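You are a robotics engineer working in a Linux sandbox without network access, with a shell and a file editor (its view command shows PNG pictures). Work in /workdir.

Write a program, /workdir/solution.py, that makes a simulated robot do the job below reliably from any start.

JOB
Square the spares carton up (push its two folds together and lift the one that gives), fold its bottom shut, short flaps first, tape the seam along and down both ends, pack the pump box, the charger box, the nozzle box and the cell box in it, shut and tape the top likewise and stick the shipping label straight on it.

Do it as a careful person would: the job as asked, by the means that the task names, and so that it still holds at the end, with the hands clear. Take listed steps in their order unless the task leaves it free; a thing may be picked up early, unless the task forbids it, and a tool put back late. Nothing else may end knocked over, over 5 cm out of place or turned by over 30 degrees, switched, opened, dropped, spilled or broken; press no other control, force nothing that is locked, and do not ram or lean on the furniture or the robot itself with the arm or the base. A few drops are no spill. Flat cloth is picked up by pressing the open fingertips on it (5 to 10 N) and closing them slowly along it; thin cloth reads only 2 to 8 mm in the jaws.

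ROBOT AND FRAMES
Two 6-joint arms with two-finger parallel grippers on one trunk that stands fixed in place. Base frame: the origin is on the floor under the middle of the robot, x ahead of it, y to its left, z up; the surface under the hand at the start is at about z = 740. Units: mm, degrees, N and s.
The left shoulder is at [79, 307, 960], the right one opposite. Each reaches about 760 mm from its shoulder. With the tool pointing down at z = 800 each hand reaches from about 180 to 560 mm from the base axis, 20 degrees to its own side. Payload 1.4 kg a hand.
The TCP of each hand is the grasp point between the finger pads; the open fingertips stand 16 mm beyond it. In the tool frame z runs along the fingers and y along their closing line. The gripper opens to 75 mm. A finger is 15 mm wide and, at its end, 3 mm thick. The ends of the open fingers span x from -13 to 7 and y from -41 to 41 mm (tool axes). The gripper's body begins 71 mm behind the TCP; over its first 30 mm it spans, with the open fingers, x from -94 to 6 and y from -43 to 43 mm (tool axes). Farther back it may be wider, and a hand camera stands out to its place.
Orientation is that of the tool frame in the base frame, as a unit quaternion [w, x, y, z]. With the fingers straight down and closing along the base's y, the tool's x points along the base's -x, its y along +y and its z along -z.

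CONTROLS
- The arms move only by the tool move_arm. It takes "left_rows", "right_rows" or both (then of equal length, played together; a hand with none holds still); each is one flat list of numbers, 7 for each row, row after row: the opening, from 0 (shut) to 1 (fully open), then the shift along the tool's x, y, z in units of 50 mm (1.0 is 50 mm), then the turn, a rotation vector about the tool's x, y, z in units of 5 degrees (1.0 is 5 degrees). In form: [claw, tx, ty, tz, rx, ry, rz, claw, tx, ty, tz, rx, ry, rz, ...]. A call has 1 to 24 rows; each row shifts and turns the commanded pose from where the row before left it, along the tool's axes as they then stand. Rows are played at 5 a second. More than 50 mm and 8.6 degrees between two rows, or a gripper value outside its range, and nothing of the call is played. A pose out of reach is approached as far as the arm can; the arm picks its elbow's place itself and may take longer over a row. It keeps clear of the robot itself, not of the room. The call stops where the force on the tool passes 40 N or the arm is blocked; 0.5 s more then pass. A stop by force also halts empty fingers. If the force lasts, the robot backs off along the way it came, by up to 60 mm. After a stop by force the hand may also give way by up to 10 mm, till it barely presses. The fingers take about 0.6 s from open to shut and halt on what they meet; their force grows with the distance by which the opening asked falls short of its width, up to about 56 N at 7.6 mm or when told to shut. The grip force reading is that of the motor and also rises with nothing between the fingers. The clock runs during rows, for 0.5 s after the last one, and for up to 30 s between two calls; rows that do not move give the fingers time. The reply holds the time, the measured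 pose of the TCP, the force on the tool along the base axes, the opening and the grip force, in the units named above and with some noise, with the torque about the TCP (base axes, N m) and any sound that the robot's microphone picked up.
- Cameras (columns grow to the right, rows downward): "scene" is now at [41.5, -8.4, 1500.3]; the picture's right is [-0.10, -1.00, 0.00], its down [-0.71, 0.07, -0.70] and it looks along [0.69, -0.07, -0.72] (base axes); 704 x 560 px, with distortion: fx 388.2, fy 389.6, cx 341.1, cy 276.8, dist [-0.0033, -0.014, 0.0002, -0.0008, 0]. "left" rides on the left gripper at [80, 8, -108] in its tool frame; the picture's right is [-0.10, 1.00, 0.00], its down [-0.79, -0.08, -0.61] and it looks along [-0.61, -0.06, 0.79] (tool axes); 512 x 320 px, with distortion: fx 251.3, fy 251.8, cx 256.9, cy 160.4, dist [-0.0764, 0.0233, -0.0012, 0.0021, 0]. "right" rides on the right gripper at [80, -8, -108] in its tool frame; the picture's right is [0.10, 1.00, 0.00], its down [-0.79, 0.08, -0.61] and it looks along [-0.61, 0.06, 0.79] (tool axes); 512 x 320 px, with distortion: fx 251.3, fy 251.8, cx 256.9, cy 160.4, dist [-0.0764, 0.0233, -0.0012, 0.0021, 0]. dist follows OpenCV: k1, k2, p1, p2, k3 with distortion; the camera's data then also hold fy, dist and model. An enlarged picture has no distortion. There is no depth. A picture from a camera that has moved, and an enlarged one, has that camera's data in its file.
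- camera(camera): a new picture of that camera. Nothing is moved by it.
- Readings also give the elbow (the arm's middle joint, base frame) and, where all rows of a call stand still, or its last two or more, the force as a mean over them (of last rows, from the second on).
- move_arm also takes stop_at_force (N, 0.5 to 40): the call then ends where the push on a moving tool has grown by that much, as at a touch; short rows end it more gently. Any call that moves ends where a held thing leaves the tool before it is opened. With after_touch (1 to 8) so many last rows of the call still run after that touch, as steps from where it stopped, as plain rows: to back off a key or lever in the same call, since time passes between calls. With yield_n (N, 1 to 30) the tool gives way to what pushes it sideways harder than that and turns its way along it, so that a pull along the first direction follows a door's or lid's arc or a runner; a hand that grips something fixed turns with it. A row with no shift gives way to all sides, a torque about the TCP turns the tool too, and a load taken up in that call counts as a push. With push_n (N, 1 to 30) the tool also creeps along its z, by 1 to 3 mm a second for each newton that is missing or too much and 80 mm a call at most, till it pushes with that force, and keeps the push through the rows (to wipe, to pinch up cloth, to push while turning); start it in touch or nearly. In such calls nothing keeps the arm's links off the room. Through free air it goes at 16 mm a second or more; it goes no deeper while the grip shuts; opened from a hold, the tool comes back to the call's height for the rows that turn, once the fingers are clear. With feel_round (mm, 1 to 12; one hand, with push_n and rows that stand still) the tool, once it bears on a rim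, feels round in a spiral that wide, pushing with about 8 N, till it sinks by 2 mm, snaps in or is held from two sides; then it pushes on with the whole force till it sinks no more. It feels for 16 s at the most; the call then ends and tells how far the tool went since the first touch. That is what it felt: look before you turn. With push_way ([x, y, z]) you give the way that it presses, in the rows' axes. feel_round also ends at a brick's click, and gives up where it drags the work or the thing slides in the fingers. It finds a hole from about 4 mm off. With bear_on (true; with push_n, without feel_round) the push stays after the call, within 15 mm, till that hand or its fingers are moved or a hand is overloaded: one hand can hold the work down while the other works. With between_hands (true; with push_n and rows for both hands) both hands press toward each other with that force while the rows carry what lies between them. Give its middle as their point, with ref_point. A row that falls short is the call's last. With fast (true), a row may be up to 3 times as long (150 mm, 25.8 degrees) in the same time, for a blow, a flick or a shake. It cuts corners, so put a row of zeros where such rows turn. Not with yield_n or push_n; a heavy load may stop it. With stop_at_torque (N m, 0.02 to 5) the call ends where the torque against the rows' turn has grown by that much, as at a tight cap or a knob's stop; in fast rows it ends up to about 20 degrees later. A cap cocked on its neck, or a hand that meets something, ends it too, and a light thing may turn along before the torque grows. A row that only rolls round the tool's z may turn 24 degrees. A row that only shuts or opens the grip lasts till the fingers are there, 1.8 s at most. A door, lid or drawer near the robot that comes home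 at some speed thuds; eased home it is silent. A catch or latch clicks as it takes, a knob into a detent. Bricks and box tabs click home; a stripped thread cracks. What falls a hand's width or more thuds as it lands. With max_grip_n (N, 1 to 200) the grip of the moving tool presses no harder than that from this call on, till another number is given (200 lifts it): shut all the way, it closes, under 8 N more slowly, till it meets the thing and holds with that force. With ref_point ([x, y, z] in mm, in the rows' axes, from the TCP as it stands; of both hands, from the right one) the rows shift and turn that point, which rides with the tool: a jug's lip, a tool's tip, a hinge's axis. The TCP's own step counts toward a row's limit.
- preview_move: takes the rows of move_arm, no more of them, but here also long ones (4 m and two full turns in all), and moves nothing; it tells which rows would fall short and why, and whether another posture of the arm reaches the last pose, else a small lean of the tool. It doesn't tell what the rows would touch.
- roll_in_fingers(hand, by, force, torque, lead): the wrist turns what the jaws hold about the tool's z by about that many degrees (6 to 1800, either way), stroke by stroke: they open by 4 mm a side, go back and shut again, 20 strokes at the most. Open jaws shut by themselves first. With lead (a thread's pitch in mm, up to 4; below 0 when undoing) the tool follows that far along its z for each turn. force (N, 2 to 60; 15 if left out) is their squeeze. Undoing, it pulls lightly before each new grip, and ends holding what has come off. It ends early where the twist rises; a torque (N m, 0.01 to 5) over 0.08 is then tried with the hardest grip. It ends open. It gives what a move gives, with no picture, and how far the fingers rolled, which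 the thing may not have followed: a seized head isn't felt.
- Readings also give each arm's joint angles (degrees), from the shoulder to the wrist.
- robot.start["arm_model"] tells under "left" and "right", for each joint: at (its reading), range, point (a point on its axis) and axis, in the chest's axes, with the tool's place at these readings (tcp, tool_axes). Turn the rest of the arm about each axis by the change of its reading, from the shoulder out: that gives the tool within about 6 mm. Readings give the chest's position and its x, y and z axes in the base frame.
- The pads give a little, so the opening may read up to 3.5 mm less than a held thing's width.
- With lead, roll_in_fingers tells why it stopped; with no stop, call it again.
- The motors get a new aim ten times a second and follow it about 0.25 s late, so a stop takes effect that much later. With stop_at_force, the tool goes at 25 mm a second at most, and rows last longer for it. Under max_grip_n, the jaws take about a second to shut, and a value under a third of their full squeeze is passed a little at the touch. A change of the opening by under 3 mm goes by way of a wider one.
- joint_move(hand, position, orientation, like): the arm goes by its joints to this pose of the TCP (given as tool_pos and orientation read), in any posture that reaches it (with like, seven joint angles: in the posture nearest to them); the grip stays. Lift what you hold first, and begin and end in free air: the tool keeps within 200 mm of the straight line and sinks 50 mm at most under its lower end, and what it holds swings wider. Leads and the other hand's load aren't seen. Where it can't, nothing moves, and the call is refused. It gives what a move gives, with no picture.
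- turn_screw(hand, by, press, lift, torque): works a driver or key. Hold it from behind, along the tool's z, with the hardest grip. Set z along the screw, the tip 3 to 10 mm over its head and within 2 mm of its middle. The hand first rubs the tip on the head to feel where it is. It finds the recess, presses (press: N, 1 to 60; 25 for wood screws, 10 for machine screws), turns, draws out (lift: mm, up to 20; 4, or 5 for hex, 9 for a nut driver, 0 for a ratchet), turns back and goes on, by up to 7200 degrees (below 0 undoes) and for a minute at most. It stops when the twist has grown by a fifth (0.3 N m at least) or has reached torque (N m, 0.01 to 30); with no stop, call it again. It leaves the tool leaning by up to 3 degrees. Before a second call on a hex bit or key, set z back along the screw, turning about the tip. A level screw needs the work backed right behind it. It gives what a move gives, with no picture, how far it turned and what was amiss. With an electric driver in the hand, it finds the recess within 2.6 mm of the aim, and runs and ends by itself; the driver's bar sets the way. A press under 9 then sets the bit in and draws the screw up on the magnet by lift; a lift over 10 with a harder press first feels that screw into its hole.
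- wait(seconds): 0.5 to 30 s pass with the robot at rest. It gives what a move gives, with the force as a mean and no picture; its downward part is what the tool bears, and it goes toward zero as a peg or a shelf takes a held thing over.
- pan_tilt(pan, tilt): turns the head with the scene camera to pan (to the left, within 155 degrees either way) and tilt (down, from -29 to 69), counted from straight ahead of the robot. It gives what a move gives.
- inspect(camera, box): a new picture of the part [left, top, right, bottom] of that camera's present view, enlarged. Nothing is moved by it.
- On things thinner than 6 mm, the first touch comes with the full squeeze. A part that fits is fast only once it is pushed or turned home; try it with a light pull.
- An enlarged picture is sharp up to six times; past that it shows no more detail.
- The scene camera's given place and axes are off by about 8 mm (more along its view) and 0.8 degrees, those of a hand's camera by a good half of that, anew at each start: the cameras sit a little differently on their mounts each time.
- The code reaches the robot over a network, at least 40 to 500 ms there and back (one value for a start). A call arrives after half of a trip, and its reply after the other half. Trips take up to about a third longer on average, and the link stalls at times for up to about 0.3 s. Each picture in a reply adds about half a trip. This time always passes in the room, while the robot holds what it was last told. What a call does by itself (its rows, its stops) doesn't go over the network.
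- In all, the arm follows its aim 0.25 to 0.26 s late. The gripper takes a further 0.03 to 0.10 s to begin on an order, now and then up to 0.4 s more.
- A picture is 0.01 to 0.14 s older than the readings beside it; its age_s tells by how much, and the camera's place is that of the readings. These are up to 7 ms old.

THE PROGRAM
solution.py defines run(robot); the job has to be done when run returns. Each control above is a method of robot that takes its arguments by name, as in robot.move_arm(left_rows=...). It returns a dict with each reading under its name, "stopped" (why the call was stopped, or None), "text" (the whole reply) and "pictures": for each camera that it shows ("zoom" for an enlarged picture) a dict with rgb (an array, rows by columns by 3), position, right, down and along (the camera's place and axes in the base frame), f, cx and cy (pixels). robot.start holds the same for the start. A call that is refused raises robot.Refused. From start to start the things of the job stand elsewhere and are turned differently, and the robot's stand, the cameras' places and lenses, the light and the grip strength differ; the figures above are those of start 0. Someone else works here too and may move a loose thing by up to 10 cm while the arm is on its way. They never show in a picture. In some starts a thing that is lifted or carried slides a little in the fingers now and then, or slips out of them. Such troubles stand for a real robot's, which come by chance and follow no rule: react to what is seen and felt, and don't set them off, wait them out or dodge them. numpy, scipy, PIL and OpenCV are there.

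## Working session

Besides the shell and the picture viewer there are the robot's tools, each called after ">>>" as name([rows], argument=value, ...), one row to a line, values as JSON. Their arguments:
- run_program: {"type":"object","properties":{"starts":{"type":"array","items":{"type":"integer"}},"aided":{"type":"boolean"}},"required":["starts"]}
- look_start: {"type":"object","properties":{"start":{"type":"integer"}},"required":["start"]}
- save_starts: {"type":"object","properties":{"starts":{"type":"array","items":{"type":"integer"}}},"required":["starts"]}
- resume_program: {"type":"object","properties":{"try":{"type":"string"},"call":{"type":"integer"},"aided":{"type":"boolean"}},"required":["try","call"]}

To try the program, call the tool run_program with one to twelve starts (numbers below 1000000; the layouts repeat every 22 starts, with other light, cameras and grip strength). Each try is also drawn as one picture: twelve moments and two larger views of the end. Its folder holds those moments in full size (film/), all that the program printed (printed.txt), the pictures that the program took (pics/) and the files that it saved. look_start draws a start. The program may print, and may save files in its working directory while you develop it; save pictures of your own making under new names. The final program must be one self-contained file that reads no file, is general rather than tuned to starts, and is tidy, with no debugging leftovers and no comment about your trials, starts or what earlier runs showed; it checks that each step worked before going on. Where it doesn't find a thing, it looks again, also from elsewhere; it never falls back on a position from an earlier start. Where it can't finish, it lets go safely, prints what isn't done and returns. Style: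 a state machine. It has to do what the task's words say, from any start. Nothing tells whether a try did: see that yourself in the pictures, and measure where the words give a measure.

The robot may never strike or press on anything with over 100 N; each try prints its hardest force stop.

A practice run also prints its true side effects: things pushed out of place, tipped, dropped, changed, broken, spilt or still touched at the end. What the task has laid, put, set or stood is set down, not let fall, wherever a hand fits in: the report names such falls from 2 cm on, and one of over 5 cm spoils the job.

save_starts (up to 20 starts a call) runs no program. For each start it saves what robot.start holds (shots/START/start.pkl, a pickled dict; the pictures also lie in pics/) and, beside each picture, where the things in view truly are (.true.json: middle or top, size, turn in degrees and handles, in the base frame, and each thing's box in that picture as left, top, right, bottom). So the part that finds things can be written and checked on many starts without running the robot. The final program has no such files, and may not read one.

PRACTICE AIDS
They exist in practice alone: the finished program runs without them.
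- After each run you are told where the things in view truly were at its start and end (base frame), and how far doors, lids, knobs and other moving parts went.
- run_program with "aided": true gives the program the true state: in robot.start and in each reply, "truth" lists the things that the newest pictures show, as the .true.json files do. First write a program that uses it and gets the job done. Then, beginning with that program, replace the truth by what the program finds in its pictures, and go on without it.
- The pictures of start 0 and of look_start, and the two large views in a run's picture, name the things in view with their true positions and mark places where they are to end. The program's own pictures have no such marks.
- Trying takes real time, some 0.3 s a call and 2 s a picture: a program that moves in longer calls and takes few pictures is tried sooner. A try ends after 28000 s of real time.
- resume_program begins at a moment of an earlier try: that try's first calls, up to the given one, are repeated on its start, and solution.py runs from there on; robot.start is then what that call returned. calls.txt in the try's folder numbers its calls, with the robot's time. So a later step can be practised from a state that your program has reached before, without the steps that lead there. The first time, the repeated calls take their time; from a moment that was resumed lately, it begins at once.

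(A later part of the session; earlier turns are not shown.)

View /tmp/m.png

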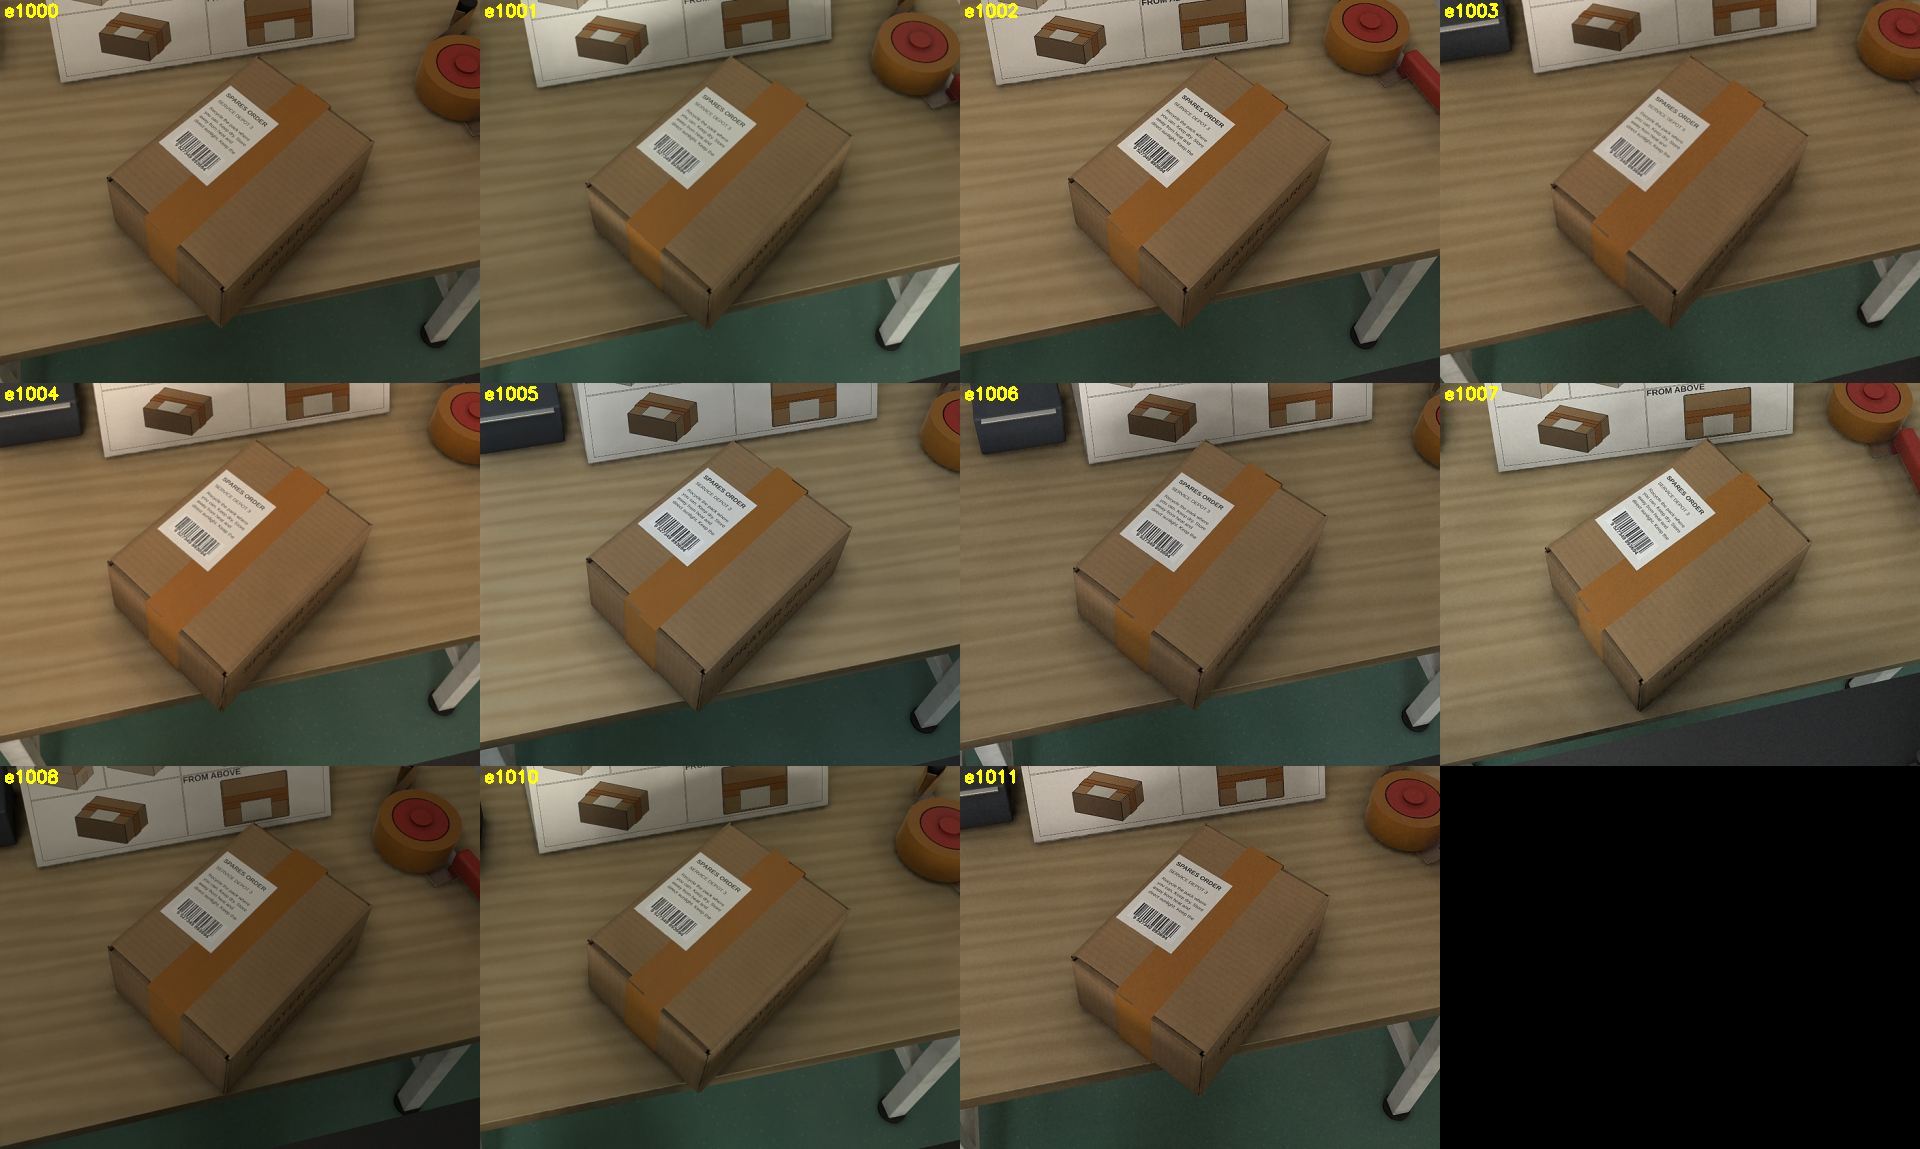

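View /workdir/runs/109_start1009/film.png

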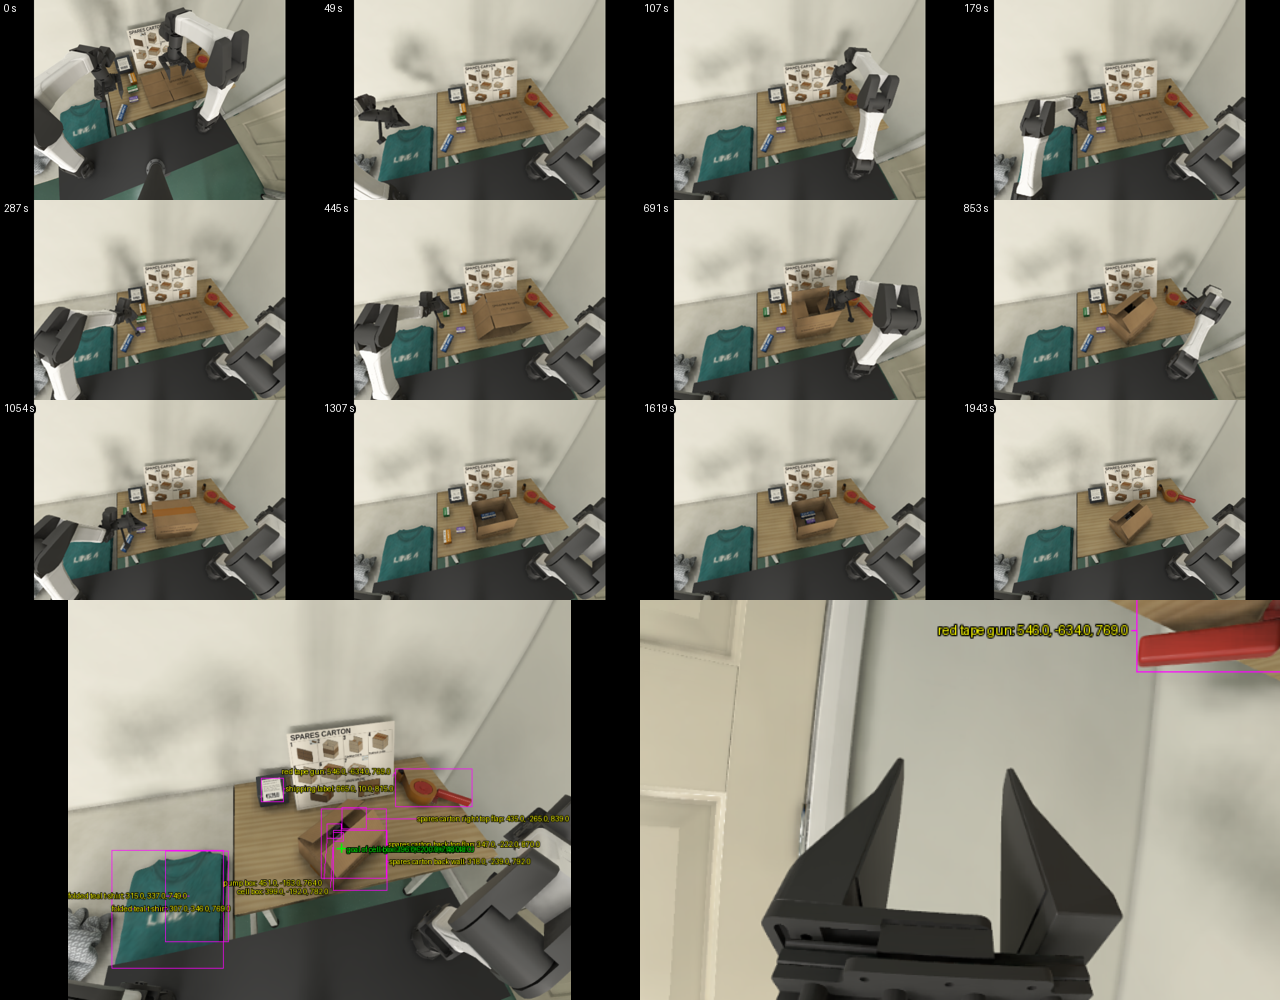

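```bash
cd /workdir; export OMP_NUM_THREADS=1 OPENBLAS_NUM_THREADS=1; sed -n 1042,1146p src/6_job.py; awk '$2>1850 && $2<1925' runs/109_start1009/calls.txt | awk '{printf "%s:%s:%s ",$1,$2,substr($4,1,4)}' | cut -c1-1500; sed -n 216,300p src/6_job.py
```

```text
        self.come_out(way)
        self.park(arm)
        return self.pack

    def make_way(self, name, balls):
        """Lays a thing where it is clear of some balls and of the carton."""
        self.visits["moving the " + name] += 1
        if name == "gun":
            self.move_gun(self.gun_aside(balls))
            return

        spot = self.work_spot(name) if self.spot is None else self.spot

        def crowding(places):
            gaps = np.minimum(gaps_to_balls(box_balls(places), balls), gaps_to_blocks(box_balls(places), self.carton.blocks()))
            left_of_it = places.centre[:, 1] - spot[1] - HALF_LENGTH
            return 2 * np.exp(-gaps.min(-1).clip(-40) / 40) + np.exp((70 - left_of_it).clip(max=80) / 30)

        self.ferry(name, crowding)

    def free_room(self, name, balls):
        """How far a thing would lie from the others and from the table's edges; balls fill it at each of some places."""
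        near, far = self.table
        inside = np.minimum(balls[..., :2] - near, far + (40, 0) - balls[..., :2]).min(-1) - balls[..., 3]
        return np.minimum(gaps_to_blocks(balls, self.room(name)[1:] + self.carton.blocks()), inside).min(-1)

    def ferry(self, name, wish):
        """The left hand lays a box elsewhere on the table; wish tells the cost of places. False if there is none."""
        arm, (near, far) = self.left, self.table
        if arm in self.held:
            box, taking = self.held[arm].origin, [(0.0, self.held[arm].grip)]
        else:
            box = self.lying[name]
            taking = sorted(((self.grip_cost(arm, name, box, grip) + abs(grip.axes[0, 2]) / 3, grip)
                             for grip in leaning_grips(box)), key=lambda option: option[0])
        if taking[0][0] > 2.5 and self.visits["dragging the " + name] < 3:
            self.drag_box(name)
            return True
        x, y, yaw = np.array(list(itertools.product(np.arange(near[0] + 35, far[0] + 20, 20),
                                                    np.arange(far[1] - 35, far[1] - 480, -20), range(0, 360, 30)))).T
        places = Block(np.column_stack([x, y, 0 * x + box.centre[2]]), yawed(yaw), box.half)
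        gaps = self.free_room(name, box_balls(places))
        places, gaps = some_of(places, gaps >= min(8, gaps.max())), gaps[gaps >= min(8, gaps.max())]
        costs = np.exp((5 - gaps) / 12) + wish(places)
        places, costs = some_of(places, np.argsort(costs)[:800]), np.sort(costs)[:800]
        costs = np.array([cost + costs + self.grip_cost(arm, name, places, grip) for cost, grip in taking[:5]])
        which, where = np.unravel_index(costs.argmin(), costs.shape)
        grip, place = taking[which][1], some_of(places, where)
        self.note("ferry", {arm: Plan([arm.joints(*grip.tool_pose(b.centre, b.axes)) for b in (box, place)], 0, (), costs.min())})
        if costs.min() > ROOMY:
            return False
        if arm not in self.held:
            self.take(arm, name, grip)
        self.lay(arm, place)
        self.park(arm)
        return True

    def drag_box(self, name):
        """Draws a box that can't be gripped where it lies to where it can; pressed behind its middle, it won't tip."""
        box = self.lying[name]
        shifts = np.vstack([CIRCLE * far for far in (30, 55, 80, 105, 130)])
        gaps = np.min([self.free_room(name, box_balls(box._replace(centre=box.centre + shifts * share)))
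                       for share in (0.25, 0.5, 0.75, 1)], 0)
        goals = box._replace(centre=box.centre + shifts)
        costs = np.min([self.grip_cost(self.left, name, goals, grip) for grip in leaning_grips(box)], 0)
        shift = shifts[np.argmin(costs + np.exp(np.minimum(-gaps / 6, 3)) + np.linalg.norm(shifts, axis=1) / 200)]
        behind = box.axes[:, 1] * (unit(shift) @ box.axes[:, 1]) * box.half[1] / 2
        point, blocks = box.centre + UP * box.half[2] - behind, self.room(name) + self.carton.blocks()
        touches = [Touch(point + shift * share, -UP, (unit(shift) * 0.55 * (share > 0) - UP) * 3.5, blocks, how=GRIPPING)
                   for share in np.linspace(0, 1, 4)]
        plans, arm = roomiest(lambda arm: ({arm: arm.plan(touches)}, arm), zip(self.body.arms))
        self.visits["dragging the " + name] += 1
        self.engage(plans, but=name)
        self.lost.add(name)
        self.play(plans)
        self.let_go({arm: UP})
        self.park(arm)

    # ---- the tape gun

    def gun_cost(self, gun, grip):
        return self.grip_cost(self.right, "gun", gun, grip)

    def gun_aside(self, avoid):
        """A place for the gun that is well clear of some balls and of the carton."""
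        gun, (near, far) = self.lying["gun"], self.table
        x, y, yaw = np.array(list(itertools.product(np.arange(near[0], far[0], 25), near[1] + np.arange(30, 260, 15),
                                                    range(-45, 91, 15)))).T
        places = Block(np.column_stack([x, y, 0 * x + gun.centre[2]]), yawed(yaw), None)
        balls = placed(GUN_BALLS, places.centre, places.axes)
        costs = (np.exp((-self.free_room("gun", balls) / 8).clip(max=10)) + np.abs(yaw - gun.yaw) / 300
                 + np.exp(((22 - gaps_to_balls(balls, avoid).min(-1)) / 14).clip(max=10))
                 + 3 * np.exp(-gaps_to_blocks(balls, self.carton.blocks()).min(-1).clip(0) / 90))
        best = np.argsort(costs)[:600]
        costs = costs[best] + np.min([self.gun_cost(gun, grip) + self.gun_cost(some_of(places, best), grip)
                                      for grip in CARRYING_GRIPS], 0)
        return Gun(*(numbers[best[costs.argmin()]] for numbers in (x, y, yaw)))

    def gun_rest(self):
        """A place near its own, clear of the carton, where the hand can take the gun either way round."""
        home, room, options = self.gun_home or self.lying["gun"], self.room("gun")[1:] + self.carton.blocks(), []
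        avoid, roll = vec(*self.carton.middle()[:2], TABLE_Z, 200)[None], home.centre + home.axes @ ROLL
        for dx, dy, yaw in itertools.product(range(-120, 21, 20), range(-20, 81, 25), range(30, 101, 10)):
            gun = Gun(*(roll + vec(dx, dy, 0) - yawed(yaw) @ ROLL)[:2], yaw)
            balls = placed(GUN_BALLS, gun.centre, gun.axes)
937:1851.0:move 938:1856.6:wait 939:1862.0:move 940:1863.1:move 941:1865.1:move 942:1870.5:move 943:1872.8:move 944:1876.4:move 945:1876.5:insp 946:1876.7:insp 947:1890.1:insp 948:1890.3:insp 949:1894.3:move 950:1894.5:insp 951:1896.3:move 952:1897.8:move 953:1899.0:move 954:1901.0:move 955:1903.0:move 956:1903.9:join 957:1906.3:move 958:1910.2:move 959:1910.3:insp 960:1910.5:insp 961:1910.8:insp 962:1911.5:insp 963:1911.7:insp 964:1912.0:insp 965:1912.7:insp 966:1912.9:insp 967:1913.2:insp 968:1913.9:insp 969:1914.1:insp 970:1914.4:insp 971:1915.1:insp 972:1915.3:insp 973:1915.6:insp 974:1916.4:insp 975:1916.6:insp 976:1917.0:insp 977:1917.8:insp 978:1918.0:insp 979:1918.3:insp 980:1919.1:insp 981:1919.3:insp 982:1919.6:insp 983:1920.6:insp 984:1920.8:insp 985:1921.2:insp 986:1922.2:insp 987:1922.4:insp 988:1922.7:insp 989:1923.6:insp 990:1923.8:insp 991:1924.1:insp 
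        self.body.move({arm: arm.bearing(way)}, pace=pace if arm.load is NO_LOAD else 25.0)

    def approach(self, arm, goal):
        """Takes one arm close to the things, and makes sure that none has been moved meanwhile."""
        self.travel(arm, goal)
        for name in self.eyes.missing(self.lying | {"carton": self.carton}):
            raise Trouble(f"the {name} is no longer where it was")

    def look_round(self):
        for name in self.lost.union(self.eyes.missing(self.lying | {"carton": self.carton})):
            self.look_at(name)
            self.lost.discard(name)

    def look_at(self, name, loose=()):
        """Finds the carton, the gun or a box where it is now; loose names the flaps to be measured."""
        if name == "carton":
            standing = isinstance(self.carton, Carton)
            self.carton = self.eyes.carton(self.carton, loose) if standing else self.eyes.tube(self.carton)
            return self.carton
        if name == "gun":
            self.lying[name] = self.eyes.gun(self.lying.get(name))
        else:
            others = [self.carton] + [self.lying[key] for key in self.lying if key == "gun"]
            self.lying[name] = self.eyes.box(name, self.lying.get(name), others)
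        return self.lying[name]

    def park(self, *arms):
        """An empty hand goes aside; one that holds something goes back to where it lifted that."""
        for arm in arms or self.body.arms:
            if np.abs(arm.told - self.rest[arm]).max() > 8:
                self.travel(arm, self.rest[arm])

    def backed_off(self, arm, q, away, blocks, opening=None):
        """The roomiest posture a little way back from a touch."""
        back = -arm.pose(q)[1][:, 2]
        shifts = [unit(way) * far for way in (away, away + back, away + UP, away + back + UP, 3 * away + back)
                  for far in (18, 30, 45)]
        choices = np.array([move(q, shift) for move in (arm.shifted, arm.nudged) for shift in shifts])
        gained, bent = (arm.tip(choices) - arm.tip(q)) @ away, np.abs(choices - q).max(1)
        return choices[np.argmin(arm.cost(choices, choices, blocks, opening=opening) + 3 * np.exp(-gained / 6) + bent / 300)]

    def pair(self, left, right, left_choices=None, right_choices=None, swivel=(24, 24)):
        """Plans both hands' touches so that they keep clear of each other; whichever first is better."""
        jobs = {self.left: (left, left_choices, swivel[0]), self.right: (right, right_choices, swivel[1])}
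        best = None
        for first, second in (self.body.arms, self.body.arms[::-1]):
            touches, choices, turn_limit = jobs[first]
            plans = {first: first.plan(touches, choices, swivel=turn_limit)}
            others = [thinned(first.balls(q, touch.opening)[0]) for q, touch in zip(plans[first].free, touches)]
            touches, choices, turn_limit = jobs[second]
            plans[second] = second.plan(touches, choices, others, turn_limit)
            if best is None or total_cost(plans) < total_cost(best):
                best = plans
            if total_cost(best) < 1:
                break
        return best

    def note(self, what, plans):
        pass

    def engage(self, plans, away=(), but=None):
        """Brings the hands to just short of their first touch, then on to it."""
        self.note("", plans)
        self.need_room(plans, but=but)
        for arm, plan in plans.items():
            touch = plan.touches[0]
            arm.opening = arm.width = touch.opening
            way = away[arm] if arm in away else -touch.into
            self.approach(arm, self.backed_off(arm, plan.free[0], way, touch.blocks, touch.opening))
        self.body.move({arm: plan.free[0] for arm, plan in plans.items()}, pace=8.0)

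    def play(self, plans, steps=None, pace=8.0):
        """Makes the planned touches, or those of them that steps numbers, one after the other."""
        for k in steps or range(len(next(iter(plans.values())).free)):
            gives = {arm: arm.bearable(plan.pressing[k] - plan.free[k]) for arm, plan in plans.items()}
            for arm, plan in plans.items():
                arm.opening = plan.touches[k].opening
            try:
                self.body.move({arm: plan.free[k] + gives[arm] for arm, plan in plans.items()}, pace=pace)
            except Trouble as trouble:
                if "blocked" not in str(trouble):
                    raise
                self.body.move({arm: plan.free[k] + 0.75 * gives[arm] for arm, plan in plans.items()}, pace=pace)
            self.trace("play", k)
```

```bash
cd /workdir; ls; cmp solution.py dev/solution_109.py && echo same; wc -l src/*.py solution.py; ls -d runs/* 2>/dev/null | tail -15
```

```text
__pycache__
dev
log.txt
pics
runs
shots
solution.py
src
start0
same
   120 src/1_geom.py
   279 src/2_arm.py
   256 src/3_things.py
   136 src/4_body.py
   517 src/5_eyes.py
  1371 src/6_job.py
  2650 solution.py
  5329 total
runs/106_start371
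runs/107_start371
runs/108_start371
runs/109_start1000
runs/109_start1001
runs/109_start1002
runs/109_start1003
runs/109_start1004
runs/109_start1005
runs/109_start1006
runs/109_start1007
runs/109_start1008
runs/109_start1009
runs/109_start1010
runs/109_start1011
```

```bash
cd /workdir; sed -n 140,256p src/3_things.py; grep -n "def " src/6_job.py
```

```text
        self.centre, self.yaw, self.axes = vec(x, y, TABLE_Z + 29), yaw, yawed(yaw)

    def blocks(self):
        parts = ((ROLL, (54, 54, 29)), ((120, -38, 0), (34, 25, 29)), ((-78, -17, 0), (76, 13, 17)))
        return [Block(self.centre + self.axes @ middle, self.axes, vec(*half)) for middle, half in parts]


class Grip:
    """Where the tool sits on a thing, in the thing's own frame; the thing's x leans the fingers, its y is pinched."""

    def __init__(self, place, lean, side, width, load):
        c, s = cos_sin(lean)
        self.place, self.axes, self.width = place, tool_axes(AHEAD * s - UP * c, LEFT * side), width
        self.load = Load(placed(load.balls, -place @ self.axes, self.axes.T), load.weight,
                         (load.middle - place) @ self.axes, width)

    def tool_pose(self, centre, axes):
        return centre + axes @ self.place, axes @ self.axes

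    def thing_pose(self, place, axes):
        axes = axes @ self.axes.T
        return place - axes @ self.place, axes

    def as_found(self, tool_pose, thing_pose):
        grip, (centre, axes) = copy.copy(self), thing_pose
        grip.place, grip.axes = (tool_pose[0] - centre) @ axes, axes.T @ tool_pose[1]
        return grip


GUN_LOAD = Load(GUN_BALLS, 4.8, vec(25, 0, -3))
TAPING_GRIP = Grip(vec(-55, -17, -6), 15, -1, 22, GUN_LOAD)  # with the hand's camera toward the roll
CARRYING_GRIPS = [Grip(vec(x, -17, -5), lean, 1, 22, GUN_LOAD)  # each reaches farther than the one before
                  for x, lean in ((-70, 10), (-70, 22), (-70, 34), (-70, 46), (-95, 50), (-122, 52))]


def taping_axes(along, tilt):
    """The gun's axes as it rolls along a direction, roller down, its handle tilted forward by tilt."""
    c, s = cos_sin(tilt)
    x, y = -UP * c - along * s, UP * s - along * c
    return np.column_stack([x, y, np.cross(x, y)])


BOX_SIZES = {"pump": vec(105, 36, 34), "charger": vec(85, 46, 34), "nozzle": vec(70, 44, 28), "cell": vec(60, 36, 22)}
LABEL_SIZE = vec(114, 76)
LABEL_Z = 815.0


def box_block(name, x, y, yaw, floor=TABLE_Z):
    return Block(vec(x, y, floor + BOX_SIZES[name][2] / 2), yawed(yaw), BOX_SIZES[name] / 2)


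def box_balls(box):
    """Balls that fill a box, or a box at each of many places."""
    length, width, height = box.half
    radius = min(width, height)
    reach = AHEAD * (length - radius)
    return placed(np.vstack([string_of_balls(LEFT * y - reach, LEFT * y + reach, 4, radius)
                             for y in (width - radius, radius - width)]), box.centre, box.axes)


def some_of(places, index):
    return places._replace(centre=places.centre[index], axes=places.axes[index])


def box_grip(half, lean, side, depth):
    """A grip across the middle of a box of that half size, with the fingertips depth below its top."""
    c, s = cos_sin(lean)
    place = UP * (half[2] - depth) - (AHEAD * s - UP * c) * FINGERTIP[2]
    load = Load(box_balls(Block(np.zeros(3), EYE, half)), half.prod() * 8e-5, np.zeros(3))
    return Grip(place, lean, side, 2 * half[1], load)


def leaning_grips(box):
    return [box_grip(box.half, lean, side, 18) for lean in range(-45, 46, 15) for side in (1, -1)]


def blocks_of(thing):
    return [thing] if isinstance(thing, Block) else thing.blocks()


def box_corners(block):
    return block.centre + np.array(list(itertools.product((-1, 1), repeat=3))) * block.half @ block.axes.T


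def over_table(xs, ys, height):
    """The corners of a space over the table."""
    return np.array(list(itertools.product(xs, ys, (TABLE_Z, TABLE_Z + height))))


def leaflet_blocks(x, y, yaw):
    """The leaflet's easel, from the middle of its foot."""
    leaning = yawed(yaw) @ turn(LEFT, 20)
    return [Block(vec(x, y, TABLE_Z) + leaning @ vec(40, 0, 141), leaning, vec(40, 210, 141))]


def feeder_block(label):
    return Block(label.centre + label.axes @ vec(26, 0, -38), label.axes, vec(59, 60, 37))


def label_block(x, y, yaw, height=LABEL_Z):
    return Block(vec(x, y, height), yawed(yaw), vec(*LABEL_SIZE / 2, 0))


def gun_tape_parts(centre, axes):
    """The corners of the roll, of the tape between it and the roller, of the roller, and of the roller's black end."""
    ribbon = np.array([(77.8, 34.9, 0), (130.2, -56.2, 0)])
    parts = [np.vstack([part - UP * 24, part + UP * 24]) for part in (ROLL + CIRCLE * 54, ribbon, ROLLER + CIRCLE * 13)]
    return [centre + part @ axes.T for part in parts + [ROLLER + CIRCLE * ROLLER_RADIUS + UP * 26]]


def gun_red_parts(centre, axes):
    """The corners of the roll's hub and of the handle."""
    hub = ROLL + CIRCLE * 35.7 + UP * 27
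    handle = np.vstack([vec(x, -17, 0) + CIRCLE[:, (2, 0, 1)] * (0, 13.4, 18.8) for x in (-154, -30)])
    return [centre + part @ axes.T for part in (hub, handle)]


42:    def __init__(self, body, carton, grip=TAPING_GRIP):
47:    def path(self, stations):
57:    def go(self, stations):
76:    def trace(self, station):
83:    def __init__(self, name, balls):
91:    def __init__(self, robot):
107:    def run(self):
112:    def step(self, state):
133:    def done(self, step):
136:    def give_up(self):
146:    def come_clear(self):
164:    def lay_leftovers(self):
177:    def room(self, but=None):
183:    def need_room(self, plans, limit=ROOMY, but=None):
194:    def need_floor(self, carton):
201:    def may_move(self, name):
204:    def travel(self, arm, goal, but=None, pace=40.0):
218:    def approach(self, arm, goal):
224:    def look_round(self):
229:    def look_at(self, name, loose=()):
242:    def park(self, *arms):
248:    def backed_off(self, arm, q, away, blocks, opening=None):
257:    def pair(self, left, right, left_choices=None, right_choices=None, swivel=(24, 24)):
273:    def note(self, what, plans):
276:    def engage(self, plans, away=(), but=None):
287:    def play(self, plans, steps=None, pace=8.0):
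301:    def let_go(self, away):
307:    def feel_table(self, postures):
317:    def start(self):
326:    def survey(self):
338:    def calibrate_in_air(self):
348:    def calibrate_on_table(self):
358:    def postures_in_sight(self, arm, tips, berth, steepest=0):
372:    def show(self, arm, postures, count, on_table):
389:    def sink(self, arm, q):
399:    def work_spot(self, but=None):
411:    def at_the_folds(self, tube, aside, angle, squeeze, room=()):
420:    def plan_squeeze(self, tube, aside, but=None):
434:    def pop_open(self):
453:        def posture(angle, squeeze, back=0.0):
459:        def go_through(angles, squeezes, pace):
496:    def stop_at_foot(self, tubes, aside):
505:    def raise_walls(self):
514:        def plan(shove, aside):
541:    def square(self):
548:    def overbend(self):
558:        def plan(shove, aside):
589:    def plan_carry(self, start, end, rolls, ends):
618:    def carry(self, plans, result):
630:    def carry_yaw(self):
634:    def stand(self):
648:    def shove_left(self):
662:    def lay_down(self):
673:    def fetch_back(self, leeway=45):
687:    def fold_pair(self, sides, up, moment, angle):
697:        def plan(aside):
718:    def press_along(self, plans):
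749:    def fold_short(self):
758:    def crease_short(self):
796:    def fold_long(self):
823:    def swivel_goal(self):
828:    def swivel_carton(self, yaw):
849:    def grip_cost(self, arm, name, thing, grip):
855:    def take(self, arm, name, grip):
868:    def close_on(self, arm, held):
878:    def forget(self, arm):
882:    def release(self, arm, play):
885:    def lay(self, arm, place, check=True):
898:    def pack(self):
918:    def bring_nearer(self, name, grips):
928:    def packing_grips(self, name):
931:    def lane(self, name):
936:    def leaning(self, place):
943:    def way_in(self, grip, place):
963:    def go_in(self, way):
968:    def go_down(self, way, offset):
982:    def come_out(self, way):
987:    def set_in(self, name, way, offset):
995:    def centre_pump(self):
1022:    def make_room(self):
1046:    def make_way(self, name, balls):
1055:        def crowding(places):
1062:    def free_room(self, name, balls):
1068:    def ferry(self, name, wish):
1099:    def drag_box(self, name):
1122:    def gun_cost(self, gun, grip):
1125:    def gun_aside(self, avoid):
1140:    def gun_rest(self):
1152:    def move_gun(self, goal):
1163:    def fetch_gun(self):
1173:    def tape(self):
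1210:    def put_gun_down(self):
1216:    def check_tape(self):
1228:    def put_gun_back(self):
1235:    def plan_taping(self, carton):
1264:    def fetch_label(self):
1294:    def stick_label(self):
1304:        def plan(aside):
1327:    def press_label(self):
1347:    def check_label(self):
1352:    def trace(self, *words):
1356:def total_cost(plans):
1360:def roomiest(plan, variants):
1370:def run(robot):
```

```bash
cd /workdir; ls runs/109_start1009; cat runs/109_start1009/printed.txt | tail -60; sed -n 935,975p runs/109_start1009/calls.txt | cut -c1-220
```

```text
calls.txt
film
film.png
pics
printed.txt
solution.py
raise_walls: the nozzle is in the way
pack: something is in the way inside the carton
fetch_gun: the gun is not between the fingers
fetch_gun: the gun is out of reach
fetch_gun: the gun is out of reach
fetch_gun: the gun is out of reach
fetch_gun: the gun is out of reach
fetch_gun: the gun is out of reach
fetch_gun: the gun is out of reach
fetch_gun: the gun is out of reach
fetch_gun: the gun is out of reach
fetch_gun: the gun is out of reach
fetch_gun: the gun is out of reach
fetch_gun: the gun is out of reach
fetch_gun: the gun is out of reach
fetch_gun: the gun is out of reach
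fetch_gun: the gun is out of reach
fetch_gun: the gun is out of reach
fetch_gun: the gun is out of reach
fetch_gun: the gun is out of reach
fetch_gun: the gun is out of reach
fetch_gun: the gun is out of reach
fetch_gun: the gun is out of reach
fetch_gun: the gun is out of reach
fetch_gun: the gun is out of reach
fetch_gun: the gun is out of reach
fetch_gun: the gun is out of reach
Not done: tape the top; stick the label on
935 1848.2 s move_arm
936 1849.4 s move_arm
937 1851.0 s move_arm
938 1856.6 s wait
939 1862.0 s move_arm
940 1863.1 s move_arm
941 1865.1 s move_arm
942 1870.5 s move_arm
943 1872.8 s move_arm
944 1876.4 s move_arm
945 1876.5 s inspect
946 1876.7 s inspect
947 1890.1 s inspect
948 1890.3 s inspect
949 1894.3 s move_arm
950 1894.5 s inspect
951 1896.3 s move_arm
952 1897.8 s move_arm
953 1899.0 s move_arm
954 1901.0 s move_arm
955 1903.0 s move_arm
956 1903.9 s joint_move
957 1906.3 s move_arm
958 1910.2 s move_arm
959 1910.3 s inspect
960 1910.5 s inspect
961 1910.8 s inspect
962 1911.5 s inspect
963 1911.7 s inspect
964 1912.0 s inspect
965 1912.7 s inspect
966 1912.9 s inspect
967 1913.2 s inspect
968 1913.9 s inspect
969 1914.1 s inspect
970 1914.4 s inspect
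971 1915.1 s inspect
972 1915.3 s inspect
973 1915.6 s inspect
974 1916.4 s inspect
975 1916.6 s inspect
```

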